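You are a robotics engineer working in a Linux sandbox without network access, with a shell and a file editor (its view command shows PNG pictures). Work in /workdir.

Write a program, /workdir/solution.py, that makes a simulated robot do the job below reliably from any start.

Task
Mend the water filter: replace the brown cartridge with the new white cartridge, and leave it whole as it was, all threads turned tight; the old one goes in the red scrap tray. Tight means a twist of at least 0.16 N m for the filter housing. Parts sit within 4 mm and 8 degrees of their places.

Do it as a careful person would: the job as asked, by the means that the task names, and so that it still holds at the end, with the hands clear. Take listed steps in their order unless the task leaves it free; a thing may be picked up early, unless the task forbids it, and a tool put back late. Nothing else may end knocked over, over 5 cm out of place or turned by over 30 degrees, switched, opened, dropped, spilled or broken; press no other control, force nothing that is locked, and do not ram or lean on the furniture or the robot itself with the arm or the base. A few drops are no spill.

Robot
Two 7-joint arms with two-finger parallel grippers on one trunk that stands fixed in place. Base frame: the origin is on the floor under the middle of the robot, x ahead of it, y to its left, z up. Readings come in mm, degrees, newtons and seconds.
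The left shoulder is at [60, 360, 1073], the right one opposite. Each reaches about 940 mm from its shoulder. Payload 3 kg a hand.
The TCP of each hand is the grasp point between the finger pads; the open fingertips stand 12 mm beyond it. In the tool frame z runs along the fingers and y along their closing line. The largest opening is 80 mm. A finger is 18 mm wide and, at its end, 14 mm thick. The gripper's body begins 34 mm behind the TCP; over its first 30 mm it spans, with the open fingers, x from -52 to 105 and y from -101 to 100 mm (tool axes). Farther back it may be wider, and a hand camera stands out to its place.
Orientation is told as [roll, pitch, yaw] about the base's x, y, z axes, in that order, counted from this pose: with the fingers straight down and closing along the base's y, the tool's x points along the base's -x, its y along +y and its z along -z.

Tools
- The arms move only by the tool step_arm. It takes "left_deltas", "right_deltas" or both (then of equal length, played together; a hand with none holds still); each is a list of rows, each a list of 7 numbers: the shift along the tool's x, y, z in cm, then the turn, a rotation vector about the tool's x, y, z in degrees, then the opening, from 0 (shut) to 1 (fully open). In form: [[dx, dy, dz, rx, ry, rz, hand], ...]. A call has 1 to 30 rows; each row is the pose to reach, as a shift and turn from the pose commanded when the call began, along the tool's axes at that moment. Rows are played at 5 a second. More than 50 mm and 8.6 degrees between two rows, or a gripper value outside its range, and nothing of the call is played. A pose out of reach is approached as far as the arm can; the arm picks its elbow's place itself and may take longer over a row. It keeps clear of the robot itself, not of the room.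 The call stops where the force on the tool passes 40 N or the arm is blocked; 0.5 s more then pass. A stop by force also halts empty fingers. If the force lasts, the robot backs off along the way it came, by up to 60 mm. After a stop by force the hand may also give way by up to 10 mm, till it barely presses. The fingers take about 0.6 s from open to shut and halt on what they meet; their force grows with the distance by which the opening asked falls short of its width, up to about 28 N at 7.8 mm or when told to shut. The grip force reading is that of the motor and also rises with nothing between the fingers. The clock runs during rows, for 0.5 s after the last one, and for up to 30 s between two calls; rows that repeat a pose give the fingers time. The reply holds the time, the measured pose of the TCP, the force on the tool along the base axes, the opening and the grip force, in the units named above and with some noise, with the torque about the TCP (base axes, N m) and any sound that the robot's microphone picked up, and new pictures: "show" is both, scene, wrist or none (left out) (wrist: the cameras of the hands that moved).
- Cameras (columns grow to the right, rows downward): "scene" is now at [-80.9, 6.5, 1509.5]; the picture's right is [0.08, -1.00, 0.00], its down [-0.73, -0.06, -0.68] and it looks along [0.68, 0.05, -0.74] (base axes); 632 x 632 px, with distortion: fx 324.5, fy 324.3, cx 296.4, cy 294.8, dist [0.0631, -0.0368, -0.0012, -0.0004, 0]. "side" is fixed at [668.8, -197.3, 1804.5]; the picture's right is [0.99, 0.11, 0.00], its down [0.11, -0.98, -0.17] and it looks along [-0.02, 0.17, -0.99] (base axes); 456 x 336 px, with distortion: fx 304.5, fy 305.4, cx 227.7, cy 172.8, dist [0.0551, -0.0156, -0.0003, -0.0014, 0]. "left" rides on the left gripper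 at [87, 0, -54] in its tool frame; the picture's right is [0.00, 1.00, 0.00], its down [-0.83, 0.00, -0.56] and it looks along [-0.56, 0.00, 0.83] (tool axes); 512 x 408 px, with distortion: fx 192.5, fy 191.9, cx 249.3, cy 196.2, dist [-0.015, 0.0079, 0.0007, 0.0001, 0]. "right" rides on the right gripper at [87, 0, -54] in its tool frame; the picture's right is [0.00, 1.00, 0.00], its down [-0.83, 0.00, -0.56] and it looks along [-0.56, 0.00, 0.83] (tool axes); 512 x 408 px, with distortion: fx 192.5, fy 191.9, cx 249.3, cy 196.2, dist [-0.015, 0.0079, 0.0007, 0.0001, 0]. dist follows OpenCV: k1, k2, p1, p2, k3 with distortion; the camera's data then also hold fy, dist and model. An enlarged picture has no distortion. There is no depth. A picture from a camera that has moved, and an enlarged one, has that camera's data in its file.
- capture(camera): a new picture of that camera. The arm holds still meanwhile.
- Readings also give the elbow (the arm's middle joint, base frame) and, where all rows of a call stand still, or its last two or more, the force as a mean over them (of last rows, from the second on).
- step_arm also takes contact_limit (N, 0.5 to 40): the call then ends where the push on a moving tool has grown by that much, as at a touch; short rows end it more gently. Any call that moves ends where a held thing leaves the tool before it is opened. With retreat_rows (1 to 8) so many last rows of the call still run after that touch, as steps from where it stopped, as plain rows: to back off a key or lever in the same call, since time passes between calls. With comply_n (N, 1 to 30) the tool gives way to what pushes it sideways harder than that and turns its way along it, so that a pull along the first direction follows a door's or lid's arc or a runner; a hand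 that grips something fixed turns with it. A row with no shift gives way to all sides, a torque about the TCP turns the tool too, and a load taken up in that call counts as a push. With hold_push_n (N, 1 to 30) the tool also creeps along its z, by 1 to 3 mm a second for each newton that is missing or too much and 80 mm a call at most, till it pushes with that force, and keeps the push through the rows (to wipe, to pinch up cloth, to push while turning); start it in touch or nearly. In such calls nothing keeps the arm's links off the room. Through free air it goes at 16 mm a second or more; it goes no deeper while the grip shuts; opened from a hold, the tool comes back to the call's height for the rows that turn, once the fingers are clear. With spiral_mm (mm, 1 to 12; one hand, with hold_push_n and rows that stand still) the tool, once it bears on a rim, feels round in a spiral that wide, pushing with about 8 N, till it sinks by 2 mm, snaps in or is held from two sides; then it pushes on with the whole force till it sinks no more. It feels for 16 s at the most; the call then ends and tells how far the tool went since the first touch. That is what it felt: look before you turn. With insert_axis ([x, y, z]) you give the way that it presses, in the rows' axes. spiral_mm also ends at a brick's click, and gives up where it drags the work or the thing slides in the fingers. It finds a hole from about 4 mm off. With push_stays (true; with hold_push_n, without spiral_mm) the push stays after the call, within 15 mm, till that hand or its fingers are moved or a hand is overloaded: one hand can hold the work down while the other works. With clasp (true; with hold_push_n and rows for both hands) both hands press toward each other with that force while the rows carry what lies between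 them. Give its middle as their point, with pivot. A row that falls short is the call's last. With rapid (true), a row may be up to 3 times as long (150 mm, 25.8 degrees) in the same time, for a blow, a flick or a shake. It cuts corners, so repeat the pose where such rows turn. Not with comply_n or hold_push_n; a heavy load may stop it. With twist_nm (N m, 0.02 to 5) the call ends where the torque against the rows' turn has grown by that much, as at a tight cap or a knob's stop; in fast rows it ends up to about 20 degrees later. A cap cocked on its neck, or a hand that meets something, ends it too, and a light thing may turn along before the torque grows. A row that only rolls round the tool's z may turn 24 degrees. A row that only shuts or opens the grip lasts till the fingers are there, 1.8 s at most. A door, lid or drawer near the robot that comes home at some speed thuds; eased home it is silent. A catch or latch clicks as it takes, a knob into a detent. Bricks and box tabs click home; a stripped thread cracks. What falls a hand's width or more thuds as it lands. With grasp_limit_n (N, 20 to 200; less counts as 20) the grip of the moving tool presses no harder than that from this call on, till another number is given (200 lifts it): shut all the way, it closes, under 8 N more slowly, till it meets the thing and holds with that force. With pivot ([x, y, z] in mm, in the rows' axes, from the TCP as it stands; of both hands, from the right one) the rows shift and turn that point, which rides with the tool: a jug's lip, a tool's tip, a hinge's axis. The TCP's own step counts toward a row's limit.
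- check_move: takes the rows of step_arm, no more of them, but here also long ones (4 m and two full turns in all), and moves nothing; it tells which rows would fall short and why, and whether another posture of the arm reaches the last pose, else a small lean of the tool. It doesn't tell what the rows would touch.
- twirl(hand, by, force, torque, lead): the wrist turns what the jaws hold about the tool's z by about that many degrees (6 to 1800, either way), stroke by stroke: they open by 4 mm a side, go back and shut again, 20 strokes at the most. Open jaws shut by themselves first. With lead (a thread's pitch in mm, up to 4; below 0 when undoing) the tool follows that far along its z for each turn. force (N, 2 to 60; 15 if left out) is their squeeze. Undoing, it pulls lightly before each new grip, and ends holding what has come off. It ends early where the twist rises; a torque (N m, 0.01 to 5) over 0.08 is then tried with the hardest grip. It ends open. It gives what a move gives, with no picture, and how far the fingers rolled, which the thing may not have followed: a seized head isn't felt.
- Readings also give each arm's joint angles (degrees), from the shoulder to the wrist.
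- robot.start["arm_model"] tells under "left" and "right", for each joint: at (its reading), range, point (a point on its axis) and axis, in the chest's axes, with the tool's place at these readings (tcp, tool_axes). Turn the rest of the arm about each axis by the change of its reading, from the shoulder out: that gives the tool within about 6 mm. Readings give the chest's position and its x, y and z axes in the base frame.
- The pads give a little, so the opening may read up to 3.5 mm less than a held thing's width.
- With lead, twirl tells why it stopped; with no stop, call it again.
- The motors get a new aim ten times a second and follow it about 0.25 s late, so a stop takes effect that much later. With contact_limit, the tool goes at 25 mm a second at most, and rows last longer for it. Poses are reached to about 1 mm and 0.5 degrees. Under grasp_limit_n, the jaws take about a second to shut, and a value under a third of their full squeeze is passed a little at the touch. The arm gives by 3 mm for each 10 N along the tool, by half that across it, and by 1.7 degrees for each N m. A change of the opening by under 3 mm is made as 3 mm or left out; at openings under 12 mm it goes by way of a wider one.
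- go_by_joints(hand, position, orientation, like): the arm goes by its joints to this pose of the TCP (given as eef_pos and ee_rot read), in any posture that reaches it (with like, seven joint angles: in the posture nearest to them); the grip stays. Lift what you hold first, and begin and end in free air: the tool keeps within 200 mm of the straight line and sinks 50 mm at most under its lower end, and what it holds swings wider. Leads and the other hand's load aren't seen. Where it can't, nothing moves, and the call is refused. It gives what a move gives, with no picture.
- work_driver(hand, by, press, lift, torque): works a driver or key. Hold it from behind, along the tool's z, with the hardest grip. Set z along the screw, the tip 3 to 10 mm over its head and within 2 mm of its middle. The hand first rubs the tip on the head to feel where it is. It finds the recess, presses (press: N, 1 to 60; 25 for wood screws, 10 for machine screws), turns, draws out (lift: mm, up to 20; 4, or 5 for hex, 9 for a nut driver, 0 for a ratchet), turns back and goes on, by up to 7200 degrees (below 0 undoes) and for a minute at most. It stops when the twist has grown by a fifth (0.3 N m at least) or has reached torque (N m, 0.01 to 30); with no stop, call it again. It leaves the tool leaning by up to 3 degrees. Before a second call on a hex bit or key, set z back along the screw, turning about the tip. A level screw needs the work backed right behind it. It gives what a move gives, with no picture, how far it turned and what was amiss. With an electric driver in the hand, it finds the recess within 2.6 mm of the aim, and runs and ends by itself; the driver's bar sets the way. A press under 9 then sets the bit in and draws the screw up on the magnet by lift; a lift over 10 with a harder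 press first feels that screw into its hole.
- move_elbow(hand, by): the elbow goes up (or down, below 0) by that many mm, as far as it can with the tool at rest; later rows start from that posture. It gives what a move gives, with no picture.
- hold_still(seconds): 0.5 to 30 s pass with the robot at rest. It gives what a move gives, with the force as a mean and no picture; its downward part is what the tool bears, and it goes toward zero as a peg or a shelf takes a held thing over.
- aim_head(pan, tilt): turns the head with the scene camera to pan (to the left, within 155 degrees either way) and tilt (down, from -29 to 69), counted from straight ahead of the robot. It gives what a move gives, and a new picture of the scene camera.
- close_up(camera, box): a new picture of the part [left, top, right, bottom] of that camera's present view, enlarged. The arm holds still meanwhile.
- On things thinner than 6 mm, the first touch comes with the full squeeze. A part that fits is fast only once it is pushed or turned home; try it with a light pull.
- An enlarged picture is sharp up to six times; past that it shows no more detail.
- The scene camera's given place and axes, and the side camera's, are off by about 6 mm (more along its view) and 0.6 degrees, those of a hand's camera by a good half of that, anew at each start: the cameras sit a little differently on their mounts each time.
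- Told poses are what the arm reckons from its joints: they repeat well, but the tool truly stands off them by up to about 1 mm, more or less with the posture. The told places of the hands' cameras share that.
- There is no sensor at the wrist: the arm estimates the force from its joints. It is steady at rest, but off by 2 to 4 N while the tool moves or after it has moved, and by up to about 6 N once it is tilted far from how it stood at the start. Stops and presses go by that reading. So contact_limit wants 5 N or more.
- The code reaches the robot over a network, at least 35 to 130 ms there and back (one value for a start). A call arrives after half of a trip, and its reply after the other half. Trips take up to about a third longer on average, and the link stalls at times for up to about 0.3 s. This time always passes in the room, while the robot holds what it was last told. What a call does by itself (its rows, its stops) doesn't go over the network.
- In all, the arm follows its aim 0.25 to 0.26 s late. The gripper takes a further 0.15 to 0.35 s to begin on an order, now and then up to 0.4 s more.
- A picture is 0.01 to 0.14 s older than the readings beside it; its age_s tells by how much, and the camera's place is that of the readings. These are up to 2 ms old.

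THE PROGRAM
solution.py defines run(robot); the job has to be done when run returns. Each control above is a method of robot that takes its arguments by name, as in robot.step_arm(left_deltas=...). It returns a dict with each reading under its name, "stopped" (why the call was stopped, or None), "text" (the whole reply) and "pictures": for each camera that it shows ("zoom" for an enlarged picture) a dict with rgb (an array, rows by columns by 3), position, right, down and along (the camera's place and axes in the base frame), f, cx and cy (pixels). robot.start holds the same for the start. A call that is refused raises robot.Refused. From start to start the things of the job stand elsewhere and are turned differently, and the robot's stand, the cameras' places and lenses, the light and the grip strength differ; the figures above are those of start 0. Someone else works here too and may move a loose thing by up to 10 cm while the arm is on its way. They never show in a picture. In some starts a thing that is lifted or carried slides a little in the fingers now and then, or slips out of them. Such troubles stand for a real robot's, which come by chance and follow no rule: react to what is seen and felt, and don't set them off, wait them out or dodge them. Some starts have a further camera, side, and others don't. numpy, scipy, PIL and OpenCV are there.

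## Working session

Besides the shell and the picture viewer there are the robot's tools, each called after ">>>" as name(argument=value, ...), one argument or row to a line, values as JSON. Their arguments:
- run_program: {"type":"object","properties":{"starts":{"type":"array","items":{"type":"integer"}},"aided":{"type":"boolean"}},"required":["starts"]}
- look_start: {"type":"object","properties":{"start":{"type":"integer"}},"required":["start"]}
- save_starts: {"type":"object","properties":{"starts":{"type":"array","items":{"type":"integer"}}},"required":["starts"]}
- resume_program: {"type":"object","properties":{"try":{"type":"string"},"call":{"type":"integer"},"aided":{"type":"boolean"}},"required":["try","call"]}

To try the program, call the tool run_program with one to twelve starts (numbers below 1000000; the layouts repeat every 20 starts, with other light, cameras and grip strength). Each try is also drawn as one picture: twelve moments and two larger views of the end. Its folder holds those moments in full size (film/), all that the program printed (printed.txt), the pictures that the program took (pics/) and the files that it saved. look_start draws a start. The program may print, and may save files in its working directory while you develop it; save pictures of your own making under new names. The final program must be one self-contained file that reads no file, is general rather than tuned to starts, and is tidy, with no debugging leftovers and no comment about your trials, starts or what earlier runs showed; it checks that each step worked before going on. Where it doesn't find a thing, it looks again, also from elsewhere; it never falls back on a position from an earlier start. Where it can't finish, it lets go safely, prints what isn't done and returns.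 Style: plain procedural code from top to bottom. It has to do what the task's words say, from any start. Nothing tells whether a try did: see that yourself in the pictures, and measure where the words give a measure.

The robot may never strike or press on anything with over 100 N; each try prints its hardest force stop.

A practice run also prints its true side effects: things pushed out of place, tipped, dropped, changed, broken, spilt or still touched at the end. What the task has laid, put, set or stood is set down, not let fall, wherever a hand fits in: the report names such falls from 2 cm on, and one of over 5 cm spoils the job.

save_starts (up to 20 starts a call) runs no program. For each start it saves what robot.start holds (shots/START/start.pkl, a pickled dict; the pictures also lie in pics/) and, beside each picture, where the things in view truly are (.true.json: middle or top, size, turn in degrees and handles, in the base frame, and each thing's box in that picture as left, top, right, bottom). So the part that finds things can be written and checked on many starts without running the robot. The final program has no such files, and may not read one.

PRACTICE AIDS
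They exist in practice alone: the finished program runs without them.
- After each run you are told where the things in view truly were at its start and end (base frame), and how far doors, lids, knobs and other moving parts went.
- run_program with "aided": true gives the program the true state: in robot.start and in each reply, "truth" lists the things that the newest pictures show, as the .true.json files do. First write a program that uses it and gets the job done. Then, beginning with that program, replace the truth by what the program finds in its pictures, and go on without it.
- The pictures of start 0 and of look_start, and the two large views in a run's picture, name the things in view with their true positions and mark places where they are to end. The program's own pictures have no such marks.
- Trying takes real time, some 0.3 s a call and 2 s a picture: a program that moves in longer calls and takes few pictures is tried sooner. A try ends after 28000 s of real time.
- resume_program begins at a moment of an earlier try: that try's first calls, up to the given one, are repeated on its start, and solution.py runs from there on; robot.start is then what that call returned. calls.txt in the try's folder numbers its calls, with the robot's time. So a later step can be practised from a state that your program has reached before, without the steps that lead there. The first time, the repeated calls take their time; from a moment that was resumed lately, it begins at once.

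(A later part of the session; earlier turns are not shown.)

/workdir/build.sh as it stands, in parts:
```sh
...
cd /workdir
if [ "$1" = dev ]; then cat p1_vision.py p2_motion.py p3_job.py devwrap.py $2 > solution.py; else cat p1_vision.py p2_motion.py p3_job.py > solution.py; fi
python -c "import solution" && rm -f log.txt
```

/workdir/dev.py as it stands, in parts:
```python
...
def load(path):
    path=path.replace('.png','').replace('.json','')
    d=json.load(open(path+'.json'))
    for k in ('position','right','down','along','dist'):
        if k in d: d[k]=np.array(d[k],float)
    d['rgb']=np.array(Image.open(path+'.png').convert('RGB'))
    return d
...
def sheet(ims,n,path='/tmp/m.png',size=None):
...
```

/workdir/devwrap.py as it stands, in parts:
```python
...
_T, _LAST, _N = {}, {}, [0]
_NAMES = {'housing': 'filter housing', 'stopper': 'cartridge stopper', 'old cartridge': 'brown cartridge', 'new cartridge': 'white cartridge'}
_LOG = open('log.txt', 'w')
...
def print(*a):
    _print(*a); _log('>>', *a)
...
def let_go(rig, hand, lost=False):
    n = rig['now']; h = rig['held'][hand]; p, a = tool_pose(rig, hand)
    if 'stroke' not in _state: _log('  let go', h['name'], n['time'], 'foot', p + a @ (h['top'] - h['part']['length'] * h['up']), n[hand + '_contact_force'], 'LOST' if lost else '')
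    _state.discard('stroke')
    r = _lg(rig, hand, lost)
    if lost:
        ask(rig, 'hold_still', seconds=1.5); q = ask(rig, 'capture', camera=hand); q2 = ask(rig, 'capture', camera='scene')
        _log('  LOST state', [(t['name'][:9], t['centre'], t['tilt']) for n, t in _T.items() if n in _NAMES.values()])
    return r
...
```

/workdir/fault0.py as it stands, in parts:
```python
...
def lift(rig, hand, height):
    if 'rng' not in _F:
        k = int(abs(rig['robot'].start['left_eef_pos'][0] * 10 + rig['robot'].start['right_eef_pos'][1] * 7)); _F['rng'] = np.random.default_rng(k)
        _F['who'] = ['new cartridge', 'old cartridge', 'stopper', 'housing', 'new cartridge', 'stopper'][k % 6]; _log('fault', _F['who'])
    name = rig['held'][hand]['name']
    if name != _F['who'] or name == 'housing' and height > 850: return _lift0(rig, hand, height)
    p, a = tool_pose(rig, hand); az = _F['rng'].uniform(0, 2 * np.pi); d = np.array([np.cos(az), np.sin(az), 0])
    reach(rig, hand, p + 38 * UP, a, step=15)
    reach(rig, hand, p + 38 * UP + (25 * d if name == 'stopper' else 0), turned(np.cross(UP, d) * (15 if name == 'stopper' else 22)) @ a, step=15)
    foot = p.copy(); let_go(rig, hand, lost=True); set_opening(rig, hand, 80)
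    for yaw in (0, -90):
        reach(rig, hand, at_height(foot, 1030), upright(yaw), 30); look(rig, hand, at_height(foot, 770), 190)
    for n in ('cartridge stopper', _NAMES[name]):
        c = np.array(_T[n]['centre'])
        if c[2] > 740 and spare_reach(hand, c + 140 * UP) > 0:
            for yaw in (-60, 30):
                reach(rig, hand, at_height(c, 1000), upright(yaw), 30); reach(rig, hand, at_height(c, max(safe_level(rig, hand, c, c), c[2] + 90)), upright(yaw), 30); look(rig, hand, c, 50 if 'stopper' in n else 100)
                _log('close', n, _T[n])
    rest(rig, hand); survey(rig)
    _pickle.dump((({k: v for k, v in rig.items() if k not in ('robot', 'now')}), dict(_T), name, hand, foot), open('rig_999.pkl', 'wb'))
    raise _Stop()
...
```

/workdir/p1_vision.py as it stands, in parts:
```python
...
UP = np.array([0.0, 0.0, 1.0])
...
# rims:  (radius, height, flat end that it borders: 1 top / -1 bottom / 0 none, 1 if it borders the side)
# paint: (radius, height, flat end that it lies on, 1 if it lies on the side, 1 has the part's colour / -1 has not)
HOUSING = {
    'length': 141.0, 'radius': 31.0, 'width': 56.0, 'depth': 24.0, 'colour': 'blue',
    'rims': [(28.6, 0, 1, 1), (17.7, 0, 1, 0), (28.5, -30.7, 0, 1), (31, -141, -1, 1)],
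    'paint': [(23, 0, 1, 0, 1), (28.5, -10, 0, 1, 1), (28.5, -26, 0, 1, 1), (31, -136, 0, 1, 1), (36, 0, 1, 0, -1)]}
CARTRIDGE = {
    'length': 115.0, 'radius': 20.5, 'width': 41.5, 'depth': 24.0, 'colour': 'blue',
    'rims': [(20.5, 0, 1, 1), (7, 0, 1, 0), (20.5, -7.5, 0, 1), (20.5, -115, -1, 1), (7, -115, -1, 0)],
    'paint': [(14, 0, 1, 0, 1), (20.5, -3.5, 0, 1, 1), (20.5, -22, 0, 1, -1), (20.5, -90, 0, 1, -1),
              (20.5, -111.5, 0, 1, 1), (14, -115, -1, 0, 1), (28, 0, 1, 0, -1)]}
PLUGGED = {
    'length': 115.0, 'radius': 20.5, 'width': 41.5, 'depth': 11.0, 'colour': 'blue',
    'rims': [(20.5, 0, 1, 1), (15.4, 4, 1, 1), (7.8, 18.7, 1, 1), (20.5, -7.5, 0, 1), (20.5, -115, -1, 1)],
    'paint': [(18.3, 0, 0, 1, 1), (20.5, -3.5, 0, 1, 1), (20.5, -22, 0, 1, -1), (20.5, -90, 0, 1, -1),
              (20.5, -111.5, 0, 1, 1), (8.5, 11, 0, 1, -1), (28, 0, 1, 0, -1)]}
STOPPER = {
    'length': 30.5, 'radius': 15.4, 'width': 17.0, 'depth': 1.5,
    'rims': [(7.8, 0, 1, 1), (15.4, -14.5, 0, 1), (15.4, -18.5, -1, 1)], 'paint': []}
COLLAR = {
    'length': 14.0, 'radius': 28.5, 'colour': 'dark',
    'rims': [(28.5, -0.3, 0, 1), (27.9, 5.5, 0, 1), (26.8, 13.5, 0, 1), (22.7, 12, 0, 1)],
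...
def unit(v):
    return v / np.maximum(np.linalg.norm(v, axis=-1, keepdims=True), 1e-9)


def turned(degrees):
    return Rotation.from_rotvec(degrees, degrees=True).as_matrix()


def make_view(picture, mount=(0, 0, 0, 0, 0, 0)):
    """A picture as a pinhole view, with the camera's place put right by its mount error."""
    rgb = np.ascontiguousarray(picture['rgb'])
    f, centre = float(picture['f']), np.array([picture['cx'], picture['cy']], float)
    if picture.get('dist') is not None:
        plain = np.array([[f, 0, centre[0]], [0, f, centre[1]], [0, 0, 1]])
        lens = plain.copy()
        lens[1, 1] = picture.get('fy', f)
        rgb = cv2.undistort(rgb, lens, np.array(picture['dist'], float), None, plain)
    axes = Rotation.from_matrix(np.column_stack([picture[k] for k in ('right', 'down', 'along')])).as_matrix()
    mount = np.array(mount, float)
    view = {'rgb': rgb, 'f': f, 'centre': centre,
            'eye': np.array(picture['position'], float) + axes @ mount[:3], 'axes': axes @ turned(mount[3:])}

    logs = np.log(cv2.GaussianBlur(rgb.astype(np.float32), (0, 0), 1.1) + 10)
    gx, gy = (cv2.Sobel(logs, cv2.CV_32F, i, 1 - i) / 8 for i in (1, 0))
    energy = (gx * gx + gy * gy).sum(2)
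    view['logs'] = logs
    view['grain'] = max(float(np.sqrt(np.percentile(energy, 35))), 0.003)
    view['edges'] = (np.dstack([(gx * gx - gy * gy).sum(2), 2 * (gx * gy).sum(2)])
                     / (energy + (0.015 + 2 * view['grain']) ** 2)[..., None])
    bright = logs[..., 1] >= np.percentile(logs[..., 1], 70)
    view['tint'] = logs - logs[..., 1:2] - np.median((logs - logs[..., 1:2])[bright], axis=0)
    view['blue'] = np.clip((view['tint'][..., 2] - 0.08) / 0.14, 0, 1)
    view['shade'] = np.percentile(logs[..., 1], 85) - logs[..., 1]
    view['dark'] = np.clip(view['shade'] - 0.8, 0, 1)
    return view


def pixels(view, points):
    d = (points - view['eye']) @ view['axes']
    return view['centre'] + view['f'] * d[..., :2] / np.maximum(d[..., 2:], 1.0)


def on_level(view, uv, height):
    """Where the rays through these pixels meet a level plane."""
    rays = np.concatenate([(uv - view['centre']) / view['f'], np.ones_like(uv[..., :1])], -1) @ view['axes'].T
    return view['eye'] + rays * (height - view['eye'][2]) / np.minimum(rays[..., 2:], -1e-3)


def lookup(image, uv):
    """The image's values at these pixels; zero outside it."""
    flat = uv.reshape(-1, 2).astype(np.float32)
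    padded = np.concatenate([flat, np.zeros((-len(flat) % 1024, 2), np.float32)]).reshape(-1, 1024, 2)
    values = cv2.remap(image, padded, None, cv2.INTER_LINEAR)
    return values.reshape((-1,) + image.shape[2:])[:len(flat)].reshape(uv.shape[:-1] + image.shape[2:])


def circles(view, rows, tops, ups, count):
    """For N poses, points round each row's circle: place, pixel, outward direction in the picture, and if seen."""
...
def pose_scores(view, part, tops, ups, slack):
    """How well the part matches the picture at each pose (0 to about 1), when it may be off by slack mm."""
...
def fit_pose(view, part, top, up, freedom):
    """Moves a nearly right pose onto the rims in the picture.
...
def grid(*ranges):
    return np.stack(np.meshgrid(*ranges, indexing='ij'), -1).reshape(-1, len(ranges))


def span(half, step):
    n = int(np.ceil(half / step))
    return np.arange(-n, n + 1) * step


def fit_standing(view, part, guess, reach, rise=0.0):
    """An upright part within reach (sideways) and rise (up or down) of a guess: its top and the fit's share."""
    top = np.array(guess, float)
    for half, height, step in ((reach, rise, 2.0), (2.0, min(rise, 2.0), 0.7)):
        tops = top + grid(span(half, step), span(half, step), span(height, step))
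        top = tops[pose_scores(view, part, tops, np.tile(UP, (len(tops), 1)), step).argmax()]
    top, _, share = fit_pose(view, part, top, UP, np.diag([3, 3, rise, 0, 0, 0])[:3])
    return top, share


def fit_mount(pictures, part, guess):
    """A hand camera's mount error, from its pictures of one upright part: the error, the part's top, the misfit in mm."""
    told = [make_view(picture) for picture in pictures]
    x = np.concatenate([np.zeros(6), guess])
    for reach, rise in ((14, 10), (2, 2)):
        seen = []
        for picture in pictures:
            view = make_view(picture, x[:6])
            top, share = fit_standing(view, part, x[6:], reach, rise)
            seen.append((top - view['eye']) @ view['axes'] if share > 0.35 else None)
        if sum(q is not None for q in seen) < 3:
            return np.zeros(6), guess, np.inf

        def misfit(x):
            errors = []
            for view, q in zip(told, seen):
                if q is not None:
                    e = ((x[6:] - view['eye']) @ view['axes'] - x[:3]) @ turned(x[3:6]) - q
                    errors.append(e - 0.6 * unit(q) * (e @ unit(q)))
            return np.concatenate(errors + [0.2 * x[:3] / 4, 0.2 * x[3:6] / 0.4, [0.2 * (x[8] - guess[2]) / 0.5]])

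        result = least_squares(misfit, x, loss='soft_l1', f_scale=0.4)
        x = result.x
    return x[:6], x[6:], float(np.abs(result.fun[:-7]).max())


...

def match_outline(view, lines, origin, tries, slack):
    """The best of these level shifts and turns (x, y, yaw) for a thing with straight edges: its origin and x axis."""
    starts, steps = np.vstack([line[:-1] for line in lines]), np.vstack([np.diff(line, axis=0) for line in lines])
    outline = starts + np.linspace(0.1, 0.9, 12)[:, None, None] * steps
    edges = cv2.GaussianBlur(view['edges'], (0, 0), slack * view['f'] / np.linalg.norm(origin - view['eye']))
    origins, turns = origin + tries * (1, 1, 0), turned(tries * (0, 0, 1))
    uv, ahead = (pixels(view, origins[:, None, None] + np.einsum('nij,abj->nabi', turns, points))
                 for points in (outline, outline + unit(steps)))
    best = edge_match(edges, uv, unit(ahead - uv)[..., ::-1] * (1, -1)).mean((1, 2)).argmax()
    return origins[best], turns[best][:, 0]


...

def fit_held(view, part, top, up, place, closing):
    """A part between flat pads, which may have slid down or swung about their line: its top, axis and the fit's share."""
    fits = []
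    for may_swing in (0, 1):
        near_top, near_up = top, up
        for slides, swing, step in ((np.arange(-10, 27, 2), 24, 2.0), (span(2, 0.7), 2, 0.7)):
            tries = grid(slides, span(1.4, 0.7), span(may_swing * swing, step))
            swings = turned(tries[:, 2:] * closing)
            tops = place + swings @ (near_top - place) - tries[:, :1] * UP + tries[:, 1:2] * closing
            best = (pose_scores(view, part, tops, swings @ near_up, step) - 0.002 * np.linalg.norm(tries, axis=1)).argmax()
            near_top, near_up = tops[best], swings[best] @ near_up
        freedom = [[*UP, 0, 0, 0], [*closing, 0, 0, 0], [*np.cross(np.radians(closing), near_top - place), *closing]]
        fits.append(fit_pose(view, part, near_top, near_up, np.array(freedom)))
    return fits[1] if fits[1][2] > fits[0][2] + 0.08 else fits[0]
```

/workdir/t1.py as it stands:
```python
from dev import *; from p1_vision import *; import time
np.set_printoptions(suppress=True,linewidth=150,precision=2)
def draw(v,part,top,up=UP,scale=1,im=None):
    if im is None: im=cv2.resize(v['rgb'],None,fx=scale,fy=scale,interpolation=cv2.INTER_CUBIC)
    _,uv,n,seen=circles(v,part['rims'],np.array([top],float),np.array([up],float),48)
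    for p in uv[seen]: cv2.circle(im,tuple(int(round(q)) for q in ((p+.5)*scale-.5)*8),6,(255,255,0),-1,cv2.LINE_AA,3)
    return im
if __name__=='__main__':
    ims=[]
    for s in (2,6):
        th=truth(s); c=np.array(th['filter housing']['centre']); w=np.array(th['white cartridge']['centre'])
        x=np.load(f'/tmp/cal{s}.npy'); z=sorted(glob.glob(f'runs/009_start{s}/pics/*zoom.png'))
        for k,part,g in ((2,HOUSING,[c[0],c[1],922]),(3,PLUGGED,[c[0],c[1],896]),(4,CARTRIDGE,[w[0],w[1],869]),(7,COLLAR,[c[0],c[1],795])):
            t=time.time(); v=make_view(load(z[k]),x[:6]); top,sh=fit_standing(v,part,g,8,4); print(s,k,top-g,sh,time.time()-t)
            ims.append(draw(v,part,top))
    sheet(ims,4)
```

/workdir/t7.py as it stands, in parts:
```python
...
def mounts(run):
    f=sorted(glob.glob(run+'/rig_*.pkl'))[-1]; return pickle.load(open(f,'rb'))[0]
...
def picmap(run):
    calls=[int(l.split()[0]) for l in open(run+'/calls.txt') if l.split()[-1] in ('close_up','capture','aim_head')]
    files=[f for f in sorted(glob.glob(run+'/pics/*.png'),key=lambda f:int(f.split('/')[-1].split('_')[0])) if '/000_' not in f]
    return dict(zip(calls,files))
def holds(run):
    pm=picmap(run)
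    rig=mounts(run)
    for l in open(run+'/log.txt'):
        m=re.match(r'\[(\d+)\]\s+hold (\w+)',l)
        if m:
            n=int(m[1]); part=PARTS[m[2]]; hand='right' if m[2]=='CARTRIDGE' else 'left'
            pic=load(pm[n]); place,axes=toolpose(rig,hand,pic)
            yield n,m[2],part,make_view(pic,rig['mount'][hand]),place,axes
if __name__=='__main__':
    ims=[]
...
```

View /tmp/m.png

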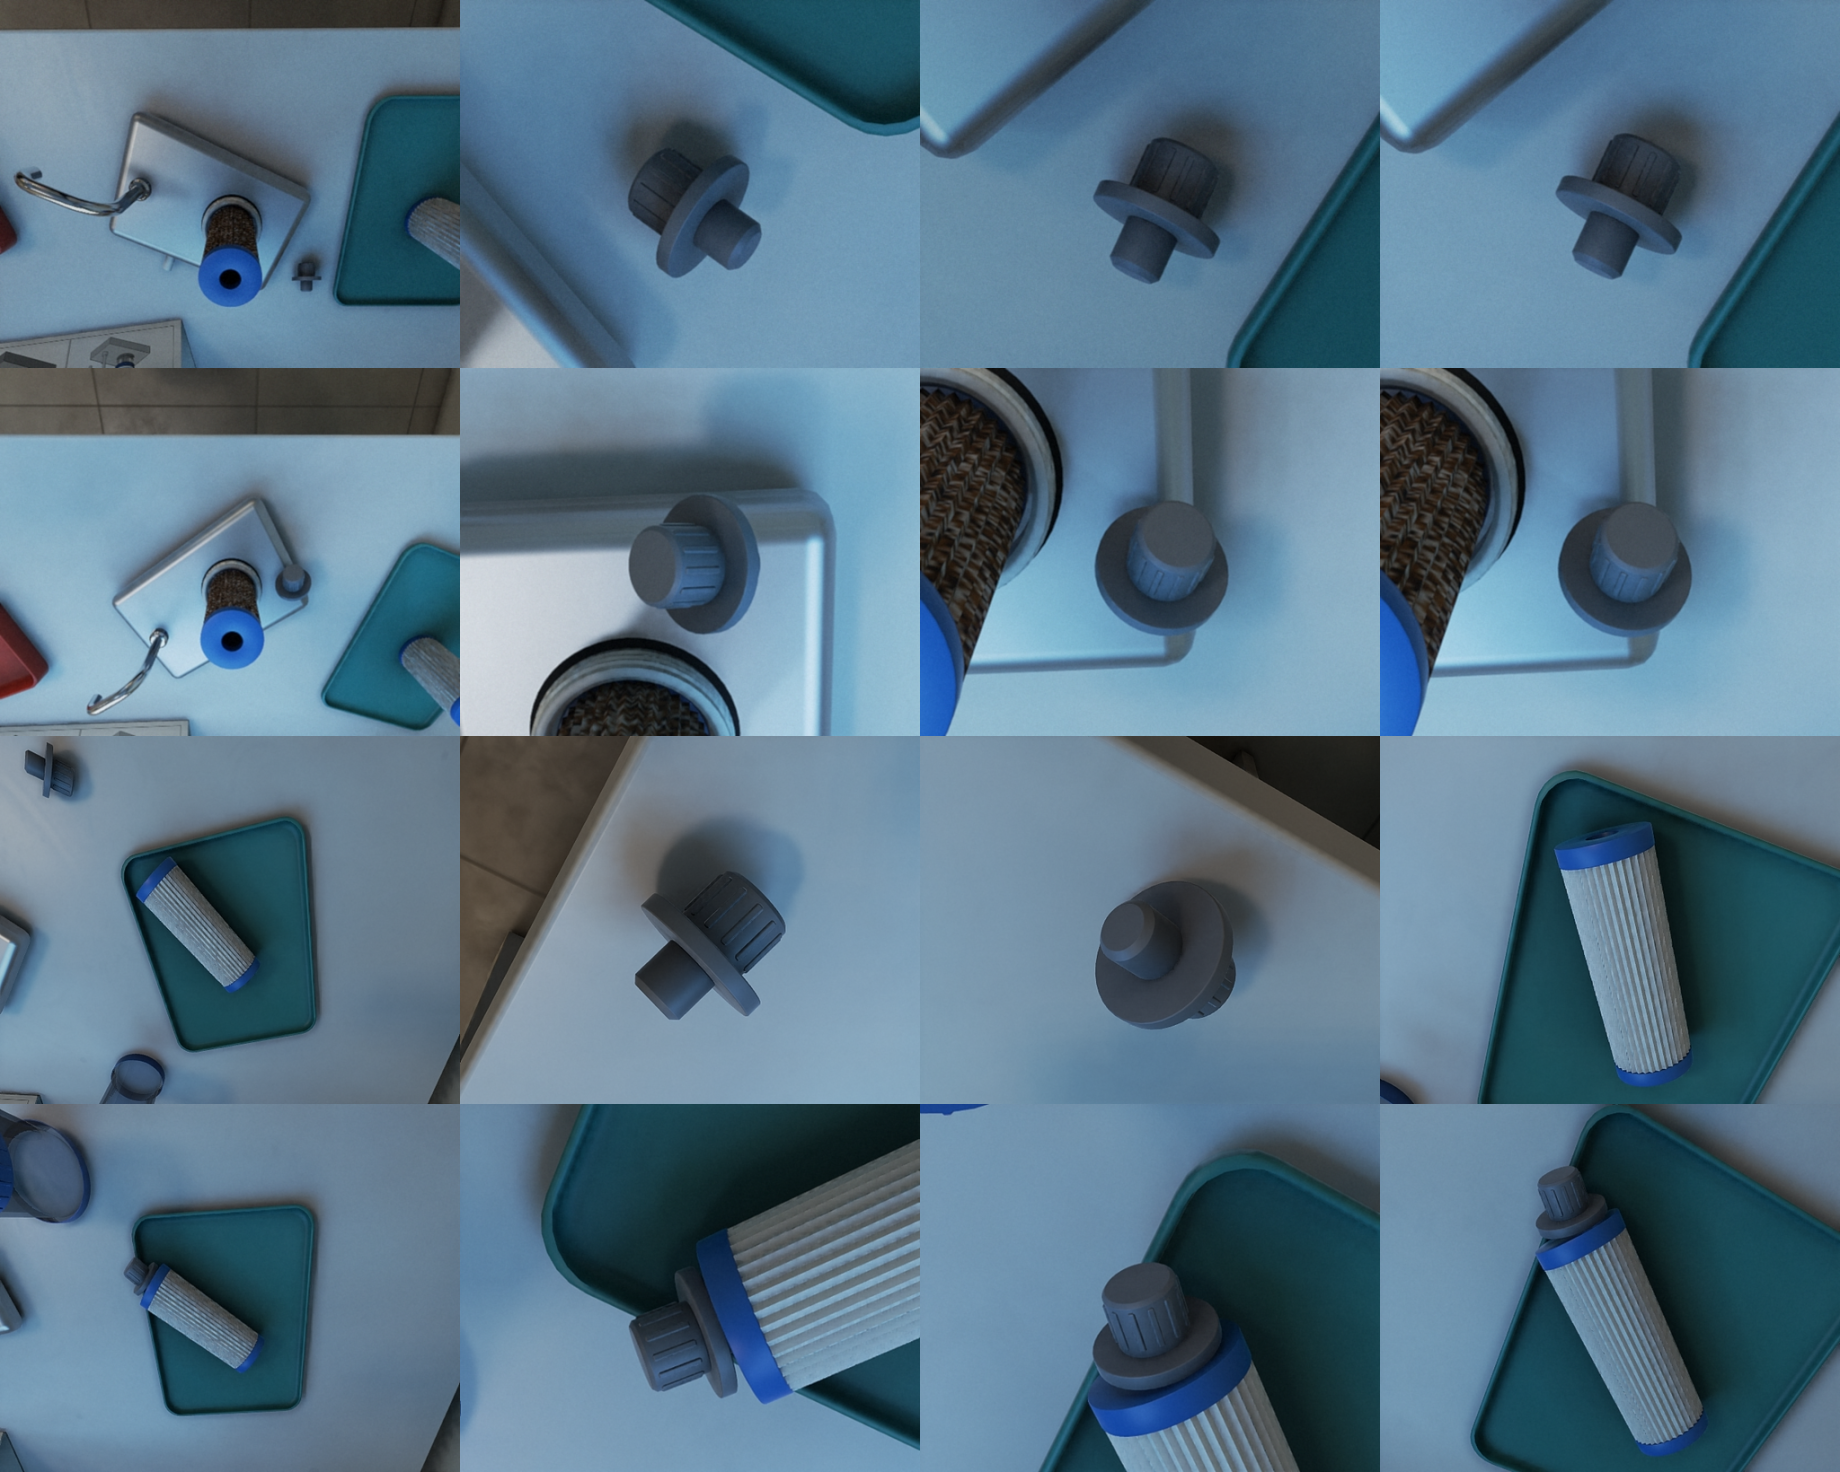

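```bash
cd /workdir && python - <<'EOF'
p=open('p1_vision.py').read()
p=p.replace("""1 has the part's colour / -1 has not)
""","""1 has the part's colour / -1 has not)
# rests: (lean in degrees, height of the top) for each way in which it can rest on a flat top
# width, depth: the grip's opening, and how far under the top it grips
""")
p=p.replace("""'width': 56.0, 'depth': 24.0, 'colour': 'blue',""","""'width': 56.0, 'depth': 24.0, 'colour': 'blue', 'rests': [(0, 141), (91, 28.6)],""")
p=p.replace("""'width': 41.5, 'depth': 24.0, 'colour': 'blue',""","""'width': 41.5, 'depth': 28.0, 'colour': 'blue', 'rests': [(0, 115), (90, 20.5)],""")
p=p.replace("""'width': 41.5, 'depth': 11.0, 'colour': 'blue',""","""'width': 41.5, 'depth': 12.0, 'colour': 'blue', 'rests': [(0, 115), (90, 20.5)],""")
a=p.index("STOPPER = {"); b=p.index("COLLAR = {")
p=p[:a]+"""STOPPER = {
    'length': 30.5, 'radius': 15.4, 'width': 17.0, 'depth': 1.5, 'colour': 'grey', 'rests': [(48, 24), (117, 7)],
    'rims': [(7.8, 0, 1, 1), (15.4, -14.5, 1, 1), (15.4, -18.5, -1, 1), (6.3, -30, -1, 1)],
    'paint': [(8, -4, 0, 1, 1), (8, -11, 0, 1, 1), (15, -16.5, 0, 1, 1), (6, -26, 0, 1, 1)]}
"""+p[b:]
p=p.replace("""    view['dark'] = np.clip(view['shade'] - 0.8, 0, 1)
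""","""    view['dark'] = np.clip(view['shade'] - 0.8, 0, 1)
    view['grey'] = np.clip(view['shade'] / 0.3, 0, 1) * np.clip((0.3 - np.abs(view['tint']).max(2)) / 0.1, 0, 1)
""")
p=p.replace("""def fit_mount(""","""def fit_free(view, part, top, up):
    \"\"\"A part that may lean or lie, near a guess: its top, its axis and the fit's share.\"\"\"
    scatter = np.random.default_rng(0).normal(size=(2, 3000, 3))
    for spread in (5, 4, 3, 2, 1.4, 1):
        tops = top + spread * scatter[0]
        ups = unit(tops - (top - part['length'] * up + spread * scatter[1]))
        best = np.argsort(-pose_scores(view, part, tops, ups, spread))[:10]
        top, up = tops[best].mean(0), unit(ups[best].mean(0))
    return fit_pose(view, part, top, up, 3 * np.eye(6))


def fit_mount(""")
p=p.replace("""def match_outline(""","""def search_anyhow(view, part, spots):
    \"\"\"The best match for a part that stands or lies with its middle over one of these spots: top, axis and score.\"\"\"
    coloured = cv2.dilate(view[part['colour']], np.ones((5, 5)))
    tops, ups = [], []
    for lean, height in part['rests']:
        for yaw in range(0, 360, 12 if lean else 360):
            up = turned([0, 0, yaw]) @ turned([0, lean, 0]) @ UP
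            top = spots + 0.5 * part['length'] * up * (1, 1, 0) + height * UP
            tops.append(top[lookup(coloured, pixels(view, top)) > 0.5])
            ups.append(np.tile(up, (len(tops[-1]), 1)))
    tops, ups = np.vstack([spots[:1], *tops]), np.vstack([UP, *ups])
    fits = [fit_free(view, part, tops[i], ups[i]) for i in np.argsort(-pose_scores(view, part, tops, ups, 5))[:4]]
    scores = pose_scores(view, part, *(np.array([fit[i] for fit in fits]) for i in (0, 1)), 2)
    return *fits[scores.argmax()][:2], scores.max()


def match_outline(""")
open('p1_vision.py','w').write(p)
EOF
cat > t13.py <<'EOF'
from t7 import *
from multiprocessing import Pool
def one(s):
    run=f'runs/015_start{s}'; rig,T,name,hand,foot=pickle.load(open(run+'/rig_999.pkl','rb')); pm=picmap(run); ks=sorted(pm)
    lost=max(int(l[1:l.index(']')]) for l in open(run+'/log.txt') if 'LOST state' in l); ks=[k for k in ks if k>lost]; out=[]; ims=[]
    close={int(l[1:l.index(']')]):l.split('close ')[1].split(' {')[0] for l in open(run+'/log.txt') if ' close ' in l}
    for n,part in (('cartridge stopper',STOPPER),('white cartridge',CARTRIDGE)):
        if part is CARTRIDGE and name=='stopper': continue
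        c=np.array(T[n]['centre']); o='%d %s at %s tilt %d:'%(s,n[-7:],(c-foot).round(),T[n]['tilt']); best=None
        for k in ks[:2]+ks[-1:]:
            v=make_view(load(pm[k]),rig['mount']['scene' if k==ks[-1] else hand]); t0=time.time()
            spots=np.r_[foot[:2],752]+grid(span(190,5),span(190,5),[0]); near=spots[np.linalg.norm((spots-rig['seat'])[:,:2],axis=1)<110]+29*UP
            top,up,sc=search_anyhow(v,part,np.vstack([spots,near])); e=np.linalg.norm(top-up*part['length']/2-c)
            o+=' [%.2f e%.0f l%.0f %.0fs]'%(sc,e,np.degrees(np.arccos(up[2])),time.time()-t0)
            if e<15 and best is None: best=top,up
        for k in close:
            if close[k]==n and best:
                v=make_view(load(pm[k]),rig['mount'][hand]); top,up,sh=fit_free(v,part,*best); o+=' close %s l%.0f sh %.2f'%((top-up*part['length']/2-c).round(1),np.degrees(np.arccos(up[2])),sh); ims.append(draw(v,part,top,up))
        out.append(o)
    return out,ims
if __name__=='__main__':
    R=Pool(6).map(one,[18,19,30,31,32,33,34,35,36,37,38,39])
    for o,i in R: print('\n'.join(o))
    sheet([i for o,I in R for i in I][:20],5,size=(384,306))
EOF
nproc; OMP_NUM_THREADS=1 python t13.py | sed -E 's/ +/ /g'
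```

```text
2
18 stopper at [ 328. 217. -900.] tilt 117: [0.42 e856 l56 18s] [0.35 e907 l128 19s] [0.83 e901 l54 18s]
19 stopper at [-132. -238. -844.] tilt 117: [0.77 e741 l111 15s] [0.82 e771 l56 14s] [0.90 e725 l44 12s]
19 rtridge at [-22. -13. -84.] tilt 90: [0.74 e2 l90 10s] [0.70 e1 l91 8s] [0.59 e7 l88 10s] close [-0.4 0.4 -1.5] l89 sh 1.00 close [-1.1 0.4 -4.6] l78 sh 0.66
30 stopper at [ 272. -581. -844.] tilt 117: [0.30 e902 l36 18s] [0.36 e877 l72 13s] [0.23 e896 l77 21s]
30 rtridge at [-19. 34. -84.] tilt 90: [0.81 e2 l89 8s] [0.82 e1 l90 8s] [0.47 e1 l88 10s] close [-0.1 -0.6 -3.8] l89 sh 0.99 close [ 0.1 0.6 -2.1] l88 sh 1.00
31 stopper at [ 62. 83. -150.] tilt 117: [0.48 e47 l108 24s] [0.55 e231 l110 16s] [0.83 e89 l43 19s]
32 stopper at [126. 198. -94.] tilt 117: [0.56 e402 l126 23s] [0.62 e440 l49 11s] [0.41 e184 l111 14s]
32 rtridge at [ 18. 25. -80.] tilt 86: [0.80 e4 l95 7s] [0.80 e4 l92 9s] [0.61 e5 l95 5s] close [ 1.7 -0.4 -2.8] l93 sh 0.95 close [ 1.2 2. -1.3] l94 sh 0.88
33 stopper at [ 275. 127. -150.] tilt 117: [0.49 e426 l122 15s] [0.47 e439 l136 17s] [0.89 e385 l50 17s]
34 stopper at [-49. -76. -82.] tilt 76: [0.33 e86 l142 20s] [0.55 e150 l138 13s] [0.84 e697 l43 15s]
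34 rtridge at [-10. -24. -85.] tilt 90: [0.77 e3 l89 8s] [0.61 e4 l89 8s] [0.27 e175 l96 11s] close [ 1.1 -0.7 -1.5] l90 sh 1.00 close [ 3.6 0.5 -3.1] l89 sh 0.96
35 stopper at [ -9. 54. -119.] tilt 48: [0.65 e5 l20 14s] [0.49 e138 l135 14s] [0.84 e253 l54 15s] close [-1.9 -0. 0.3] l14 sh 0.55 close [-0. -0.8 3.9] l23 sh 0.56 close [-1.8 -0.3 -0.1] l14 sh 0.57 close [ 0.2 -0.4 2.5] l22 sh 0.54
36 stopper at [-135. -136. -94.] tilt 117: [0.44 e301 l59 18s] [0.58 e133 l132 11s] [0.56 e264 l36 15s]
36 rtridge at [-26. -27. -84.] tilt 90: [0.80 e2 l90 9s] [0.70 e4 l82 8s] [0.57 e13 l88 7s] close [ 0.4 0.3 -1.1] l89 sh 0.97 close [ 1.6 2.2 -3.5] l88 sh 0.86
37 stopper at [ 487. -104. -94.] tilt 117: [0.75 e482 l116 11s] [0.64 e500 l51 12s] [0.46 e523 l31 12s]
37 rtridge at [ 52. 9. -84.] tilt 90: [0.67 e2 l90 7s] [0.81 e4 l90 4s] [0.74 e21 l90 7s] close [-0.1 -1. -2.3] l90 sh 0.99 close [ 0.5 -0.1 -1.8] l90 sh 0.94
38 stopper at [-1151. 242. -843.] tilt 117: [0.79 e1389 l115 12s] [0.52 e1382 l138 16s] [0.53 e1367 l37 11s]
38 rtridge at [-28. 8. -83.] tilt 90: [0.80 e2 l88 8s] [0.77 e3 l89 7s] [0.61 e1 l93 3s] close [ 1.1 -2.3 -2.6] l88 sh 0.96 close [ 0.5 -0.4 -1.5] l84 sh 0.92
39 stopper at [ 433. 48. -149.] tilt 117: [0.46 e322 l48 16s] [0.55 e600 l137 15s] [0.59 e477 l37 15s]
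```

```bash
cd /workdir && cat > t14.py <<'EOF'
from t7 import *
ims=[]
def small_things(view, near):
    scale = view['f'] / np.linalg.norm(near - view['eye'])
    ground = np.log(cv2.medianBlur(view['rgb'], min(int(70 * scale), 250) | 1) + 10.0)
    odd = cv2.morphologyEx((np.abs(view['logs'] - ground).max(2) > 0.33).astype(np.uint8), cv2.MORPH_OPEN, np.ones((int(4*scale)|1,)*2))
    _, _, stats, middles = cv2.connectedComponentsWithStats(odd)
    fits = (stats[:, 2:4].max(1) < 55 * scale) & (stats[:, 4] > 200 * scale ** 2)
    return middles[fits]
for s in (31,32,34,35,36,18,33):
    run=f'runs/015_start{s}'; rig,T,name,hand,foot=pickle.load(open(run+'/rig_999.pkl','rb')); pm=picmap(run); ks=sorted(pm)
    lost=max(int(l[1:l.index(']')]) for l in open(run+'/log.txt') if 'LOST state' in l); ks=[k for k in ks if k>lost]
    close=sorted({int(l[1:l.index(']')]) for l in open(run+'/log.txt') if ' close cartridge stopper' in l})[:2]
    c=np.array(T['cartridge stopper']['centre']); o='%d tilt %d'%(s,T['cartridge stopper']['tilt'])
    for k in ks[:2]+ks[-1:]:
        v=make_view(load(pm[k]),rig['mount']['scene' if k==ks[-1] else hand]); m=small_things(v,np.r_[foot[:2],760]); P=on_level(v,m,c[2])
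        d=np.linalg.norm(P-c,axis=1); o+=' [n%d e%.0f]'%(len(P),d.min(initial=999))
    for k in close:
        v=make_view(load(pm[k]),rig['mount'][hand]); t0=time.time()
        top,up,sc=search_anyhow(v,STOPPER,c+(3,-4,-13)+grid(span(12,3),span(12,3),[0])); o+=' close %s l%.0f sc %.2f sh %.2f'%((top-up*15.25-c).round(1),np.degrees(np.arccos(up[2])),sc,fit_pose(v,STOPPER,top,up,np.eye(6))[2]); ims.append(draw(v,STOPPER,top,up))
    print(o)
sheet(ims,5,size=(384,306))
EOF
python t14.py | sed -E 's/ +/ /g'
```

```text
31 tilt 117 [n8 e7] [n10 e4] [n59 e13] close [-4.3 4.7 -3.6] l35 sc 0.46 sh 0.42 close [-1.6 -0.2 3.8] l116 sc 0.63 sh 0.75
32 tilt 117 [n2 e4] [n5 e187] [n50 e7] close [-0.9 1.4 0.8] l116 sc 0.93 sh 0.80 close [-4.4 7.3 -4.1] l52 sc 0.45 sh 0.45
34 tilt 76 [n2 e121] [n4 e128] [n51 e200] close [ 20.4 28.1 -16.1] l106 sc 1.06 sh 0.87 close [ 2.8 -1.1 -5.7] l22 sc 0.93 sh 0.53
35 tilt 48 [n3 e102] [n11 e28] [n51 e90] close [ 1.5 -25.4 11.9] l120 sc 0.76 sh 0.42 close [-0.1 -0.8 3.9] l23 sc 0.97 sh 0.55
36 tilt 117 [n1 e156] [n3 e10] [n49 e3] close [-8.4 13. -7.2] l23 sc 0.90 sh 0.49 close [-1.4 -3.8 2. ] l37 sc 0.87 sh 0.45
18 tilt 117 [n4 e259] [n5 e316] [n49 e131]
33 tilt 117 [n4 e181] [n6 e248] [n47 e2]
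```

View /tmp/m.png

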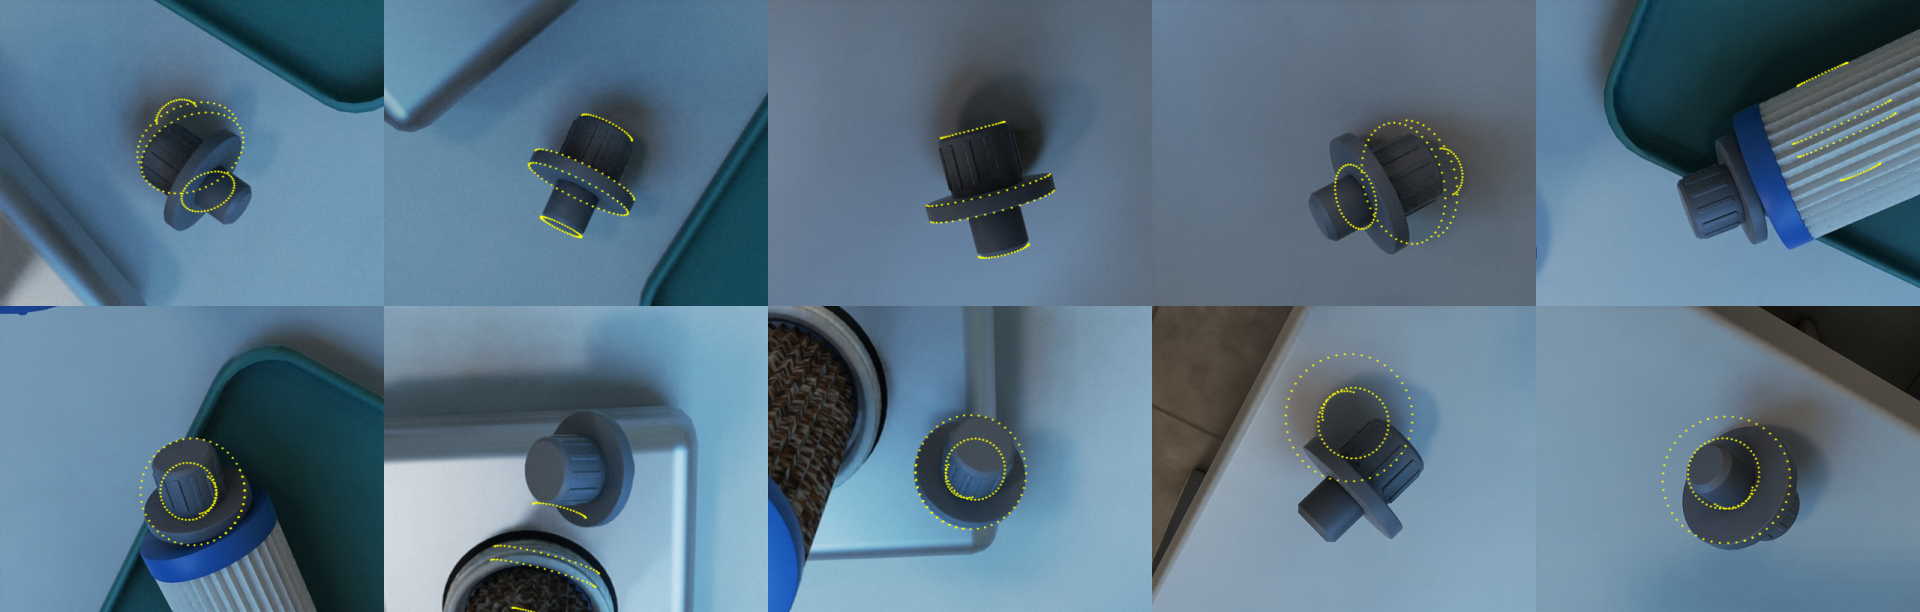

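```bash
cd /workdir && python - <<'EOF'
p=open('p1_vision.py').read()
a=p.index("STOPPER = {"); b=p.index("COLLAR = {")
p=p[:a]+"""STOPPER = {
    'length': 30.5, 'radius': 15.4, 'width': 17.0, 'depth': 1.5,
    'rims': [(7.8, 0, 1, 1), (15.4, -14.5, 0, 1), (15.4, -18.5, -1, 1)], 'paint': []}
"""+p[b:]
p=p.replace("""    view['grey'] = np.clip(view['shade'] / 0.3, 0, 1) * np.clip((0.3 - np.abs(view['tint']).max(2)) / 0.1, 0, 1)
""","")
open('p1_vision.py','w').write(p)
EOF
cat > t15.py <<'EOF'
from t7 import *
R={'PLUGGED':[],'CARTRIDGE':[]}
for run in sorted(glob.glob('runs/014_*'))+sorted(glob.glob('runs/015_start3[0246]')):
    rig=mounts(run) if '014' in run else pickle.load(open(run+'/rig_999.pkl','rb'))[0]; pm=picmap(run); hand='left'
    for l in open(run+'/log.txt'):
        if '==' in l: hand='right' if 'red tray' in l else 'left'
        m=re.match(r'\[(\d+)\]\s+stand (PLUGGED|CARTRIDGE) \[(.*?)\]',l)
        if not m or hand=='right' and len(R['CARTRIDGE'])%2: continue
        v=make_view(load(pm[int(m[1])]),rig['mount'][hand]); g=np.array(m[3].split(),float); o=[]
        for part in (PLUGGED,CARTRIDGE):
            top,sh=fit_standing(v,part,g+(2,1,0),6,5); _,uv,_,seen=circles(v,[(11,0,1,0)],top[None],UP[None],24)
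            o+=[sh,pose_scores(v,part,top[None],UP[None],1)[0],lookup(v['blue'],uv).mean(),np.linalg.norm(top-g)]
        R[m[2]].append(o)
for k,a in R.items(): a=np.array(a); print(k,len(a)); print(np.percentile(a,[0,10,50,90,100],axis=0)); print('diff',np.percentile(a[:,1]-a[:,5],[0,50,100]))
EOF
python t15.py
```

```text
PLUGGED 58
[[0.62 0.38 0.   0.01 0.55 0.21 0.   0.27]
 [0.67 0.42 0.05 0.03 0.59 0.24 0.05 0.71]
 [0.72 0.49 0.29 0.05 0.64 0.33 0.28 1.37]
 [0.76 0.55 0.56 0.09 0.7  0.41 0.55 1.97]
 [0.8  0.61 0.73 0.49 0.72 0.47 0.72 2.22]]
diff [-0.02  0.16  0.23]
CARTRIDGE 29
[[ 0.43  0.22  1.    0.05  0.7   0.63  1.    0.03]
 [ 0.44  0.25  1.    0.09  0.74  0.65  1.    0.04]
 [ 0.47  0.29  1.    0.21  0.86  0.7   1.    0.07]
 [ 0.52  0.36  1.    5.16  0.92  0.78  1.    4.86]
 [ 0.59  0.39  1.   10.64  0.95  0.82  1.   10.76]]
diff [-0.45 -0.41 -0.38]
```

```bash
cd /workdir && cp p2_motion.py p2_old.py && cp p3_job.py p3_old.py && python - <<'EOF'
p=open('p1_vision.py').read()
p=p.replace("""'length': 14.0, 'radius': 28.5, 'colour': 'dark',""","""'length': 0.0, 'radius': 28.5, 'colour': 'dark', 'rests': [(0, 0)],""")
p=p.replace("""def make_view(""","""def lean(up):
    return np.degrees(np.arccos(np.clip(up[2], -1, 1)))


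def make_view(""")
a=p.index("def search_anyhow"); b=p.index("def match_outline")
p=p[:a]+'''def search_anyhow(view, part, spots):
    """The best match for a part that stands or lies with its middle over one of these spots: top, axis and score."""
    coloured = cv2.dilate(view[part['colour']], np.ones((5, 5)))
    tops, ups = [], []
    for tilt, height in part['rests']:
        for yaw in range(0, 360, 12 if tilt else 360):
            up = turned([0, 0, yaw]) @ turned([0, tilt, 0]) @ UP
            top = spots + 0.5 * part['length'] * up * (1, 1, 0) + height * UP
            tops.append(top[lookup(coloured, pixels(view, top)) > 0.5] if tilt else top)
            ups.append(np.tile(up, (len(tops[-1]), 1)))
    tops, ups = np.vstack(tops), np.vstack(ups)
    scores = pose_scores(view, part, tops, ups, 5)
    return tops[scores.argmax()], ups[scores.argmax()], scores.max()


'''+p[b:]
a=p.index("def fit_held")
p=p[:a]+'''def fit_held(view, part, top, up, place, closing):
    """A part between the pads, which may have slid down or swung about their line: its top, axis and the fit's share."""
    fits = []
    for may_swing in (0, 1):
        near_top, near_up = top, up
        for slides, swing, step in ((np.arange(-10, 41, 2), 30, 2.0), (span(2, 0.7), 2, 0.7)):
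            tries = grid(slides, span(1.4, 0.7), span(may_swing * swing, step))
            swings = turned(tries[:, 2:] * closing)
            tops = place + swings @ (near_top - place) - tries[:, :1] * UP + tries[:, 1:2] * closing
            best = (pose_scores(view, part, tops, swings @ near_up, step) - 0.002 * np.linalg.norm(tries, axis=1)).argmax()
            near_top, near_up = tops[best], swings[best] @ near_up
        freedom = [[*UP, 0, 0, 0], [*closing, 0, 0, 0], [*np.cross(np.radians(closing), near_top - place), *closing]]
        fits.append(fit_pose(view, part, near_top, near_up, np.array(freedom)))
    if max(fit[2] for fit in fits) < 0.6:
        fits.append(fit_free(view, part, near_top, near_up))
    return plainest(fits)
'''
p=p.replace("""def fit_mount(""","""def plainest(fits):
    \"\"\"Of fits with ever more freedom, the first that is about as good as the best.\"\"\"
    return next(fit for fit in fits if fit[2] > max(other[2] for other in fits) - 0.1)


def fit_mount(""")
p=p.replace("""    top, _, share = fit_pose(view, part, top, UP, np.diag([3, 3, rise, 0, 0, 0])[:3])
    return top, share
""","""    return fit_pose(view, part, top, UP, np.diag([3, 3, rise, 0, 0, 0])[:3])
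""").replace("of a guess: its top and the fit's share.","of a guess: its top, its axis and the fit's share.")
p=p.replace("top, share = fit_standing(view, part, x[6:], reach, rise)","top, _, share = fit_standing(view, part, x[6:], reach, rise)")
p=p.replace("""    view['shade'] = np.percentile(logs[..., 1], 85) - logs[..., 1]
    view['dark'] = np.clip(view['shade'] - 0.8, 0, 1)
""","""    view['dark'] = np.clip(np.percentile(logs[..., 1], 85) - logs[..., 1] - 0.8, 0, 1)
""")
open('p1_vision.py','w').write(p)
EOF
cat > t16.py <<'EOF'
from t7 import *
# fallen cartridge: coarse search only; leaning housing: free fit
for s in (19,30,32,34,36,37,38):
    run=f'runs/015_start{s}'; rig,T,name,hand,foot=pickle.load(open(run+'/rig_999.pkl','rb')); pm=picmap(run); ks=sorted(pm)
    lost=max(int(l[1:l.index(']')]) for l in open(run+'/log.txt') if 'LOST state' in l); ks=[k for k in ks if k>lost]
    for n,part in (('white cartridge',CARTRIDGE),('white cartridge',PLUGGED),('filter housing',HOUSING)):
        c=np.array(T[n]['centre']); o='%d %s:'%(s,n[-7:])
        for k in ks[:2]+ks[-1:]:
            v=make_view(load(pm[k]),rig['mount']['scene' if k==ks[-1] else hand]); t0=time.time()
            spots=np.r_[foot[:2],752]+grid(span(170,5),span(170,5),[0,29])
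            top,up,sc=search_anyhow(v,part,spots); e=np.linalg.norm(top-up*part['length']/2-c)
            o+=' [%.2f e%.0f l%.0f %.0fs]'%(sc,e,lean(up),time.time()-t0)
        print(o,'at',(c-foot)[:2].round())
run='runs/014_start1'; rig=mounts(run); pm=picmap(run)
for k in (70,74,90):
    v=make_view(load(pm[k]),rig['mount']['left']); a=fit_standing(v,HOUSING,np.array([740,8,926.]),14,5); b=fit_free(v,HOUSING,*a[:2]); print(a,b,lean(b[1]),b[0]-70.5*b[1])
for n,name,part,v,place,axes in holds(run):
    top,up,sh=fit_held(v,part,place+(24 if name[0] in 'HC' else part['depth'])*UP,UP,place,axes[:,1]); print(n,name,(top-place)@axes,np.degrees(up@axes)[:2],'%.2f'%sh,end=';')
EOF
python t16.py | sed -E 's/ +/ /g'
```

```text
19 rtridge: [0.52 e5 l90 1s] [0.45 e4 l90 1s] [0.48 e40 l90 1s] at [-22. -13.]
19 rtridge: [0.42 e5 l90 1s] [0.31 e4 l90 1s] [0.37 e40 l90 2s] at [-22. -13.]
19 housing: [0.31 e189 l91 1s] [0.22 e180 l91 1s] [0.65 e8 l0 1s] at [ 89. 138.]
30 rtridge: [0.57 e5 l90 1s] [0.63 e3 l90 1s] [0.42 e5 l90 1s] at [-19. 34.]
30 rtridge: [0.51 e5 l90 1s] [0.69 e3 l90 1s] [0.34 e5 l90 1s] at [-19. 34.]
30 housing: [0.35 e261 l91 1s] [0.22 e6 l0 1s] [0.60 e5 l0 1s] at [174. -98.]
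32 rtridge: [0.49 e7 l90 1s] [0.64 e7 l90 1s] [0.38 e33 l90 1s] at [18. 25.]
32 rtridge: [0.45 e7 l90 1s] [0.49 e7 l90 1s] [0.36 e29 l90 1s] at [18. 25.]
32 housing: [0.19 e134 l91 0s] [0.26 e65 l91 0s] [0.56 e8 l0 1s] at [164. -85.]
34 rtridge: [0.58 e6 l90 0s] [0.49 e2 l90 1s] [0.31 e30 l90 2s] at [-10. -24.]
34 rtridge: [0.52 e6 l90 1s] [0.37 e6 l90 1s] [0.34 e142 l90 1s] at [-10. -24.]
34 housing: [0.20 e174 l91 0s] [0.18 e182 l91 0s] [0.62 e4 l0 1s] at [-121. -148.]
36 rtridge: [0.53 e3 l90 1s] [0.58 e8 l90 1s] [0.39 e35 l90 1s] at [-26. -27.]
36 rtridge: [0.56 e3 l90 1s] [0.45 e4 l90 1s] [0.26 e35 l90 1s] at [-26. -27.]
36 housing: [0.32 e19 l91 0s] [0.29 e23 l91 0s] [0.63 e3 l0 1s] at [ 153. -117.]
37 rtridge: [0.54 e6 l90 1s] [0.73 e3 l90 1s] [0.56 e6 l90 1s] at [52. 9.]
37 rtridge: [0.41 e3 l90 1s] [0.60 e3 l90 1s] [0.44 e6 l90 2s] at [52. 9.]
37 housing: [0.24 e3 l0 0s] [0.15 e51 l91 0s] [0.56 e3 l0 1s] at [ -84. -127.]
38 rtridge: [0.48 e5 l90 0s] [0.58 e5 l90 0s] [0.37 e8 l90 1s] at [-28. 8.]
38 rtridge: [0.48 e29 l90 0s] [0.52 e4 l90 0s] [0.33 e35 l90 1s] at [-28. 8.]
38 housing: [0.16 e237 l91 0s] [0.13 e212 l91 0s] [0.64 e7 l0 1s] at [155. 144.]
(array([745.08, 10.78, 932.65]), array([0., 0., 1.]), 0.3787878787878788) (array([746.02, 10.95, 932.81]), array([ 0.08, -0.02, 1. ]), 0.8434343434343434) 4.632277518150668 [740.56 12.55 862.54]
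(array([745.31, 10.99, 932.53]), array([0., 0., 1.]), 0.3826530612244898) (array([746.22, 11.04, 932.57]), array([ 0.08, -0.02, 1. ]), 0.8418367346938775) 4.85366164295321 [740.5 12.71 862.33]
(array([745.23, 11.01, 932.75]), array([0., 0., 1.]), 0.40816326530612246) (array([746.12, 10.93, 932.69]), array([ 0.08, -0.02, 1. ]), 0.8571428571428571) 4.789493366526636 [740.47 12.59 862.43]
106 HOUSING [ 0.48 1.57 -22.74] [0.45 2.67] 0.77;112 HOUSING [ 0.53 1.53 -22.83] [0.56 2.66] 0.72;134 STOPPER [ 0. 0.62 -0.6 ] [ 0.22 -0.1 ] 0.97;138 STOPPER [ 0.01 0.58 -0.63] [0.42 0.06] 0.98;170 CARTRIDGE [ 0.02 -0.41 10.53] [-0.14 0.19] 0.84;172 CARTRIDGE [ 0.03 -0.33 10.49] [-0.13 0.45] 0.90;174 CARTRIDGE [ 0.02 -0.34 10.43] [-0.1 0.19] 0.91;180 CARTRIDGE [ 0.02 -0.37 10.49] [-0.1 -0.07] 0.82;211 PLUGGED [ 0.15 0.73 -10.19] [ 0.83 -0.04] 0.63;214 PLUGGED [ 0.14 0.71 -10.19] [ 0.78 -0.32] 0.60;234 HOUSING [ -0.09 0.64 -23.64] [-0.23 0.08] 0.65;238 HOUSING [ -0.15 0.71 -23.57] [-0.36 0.19] 0.68;
```

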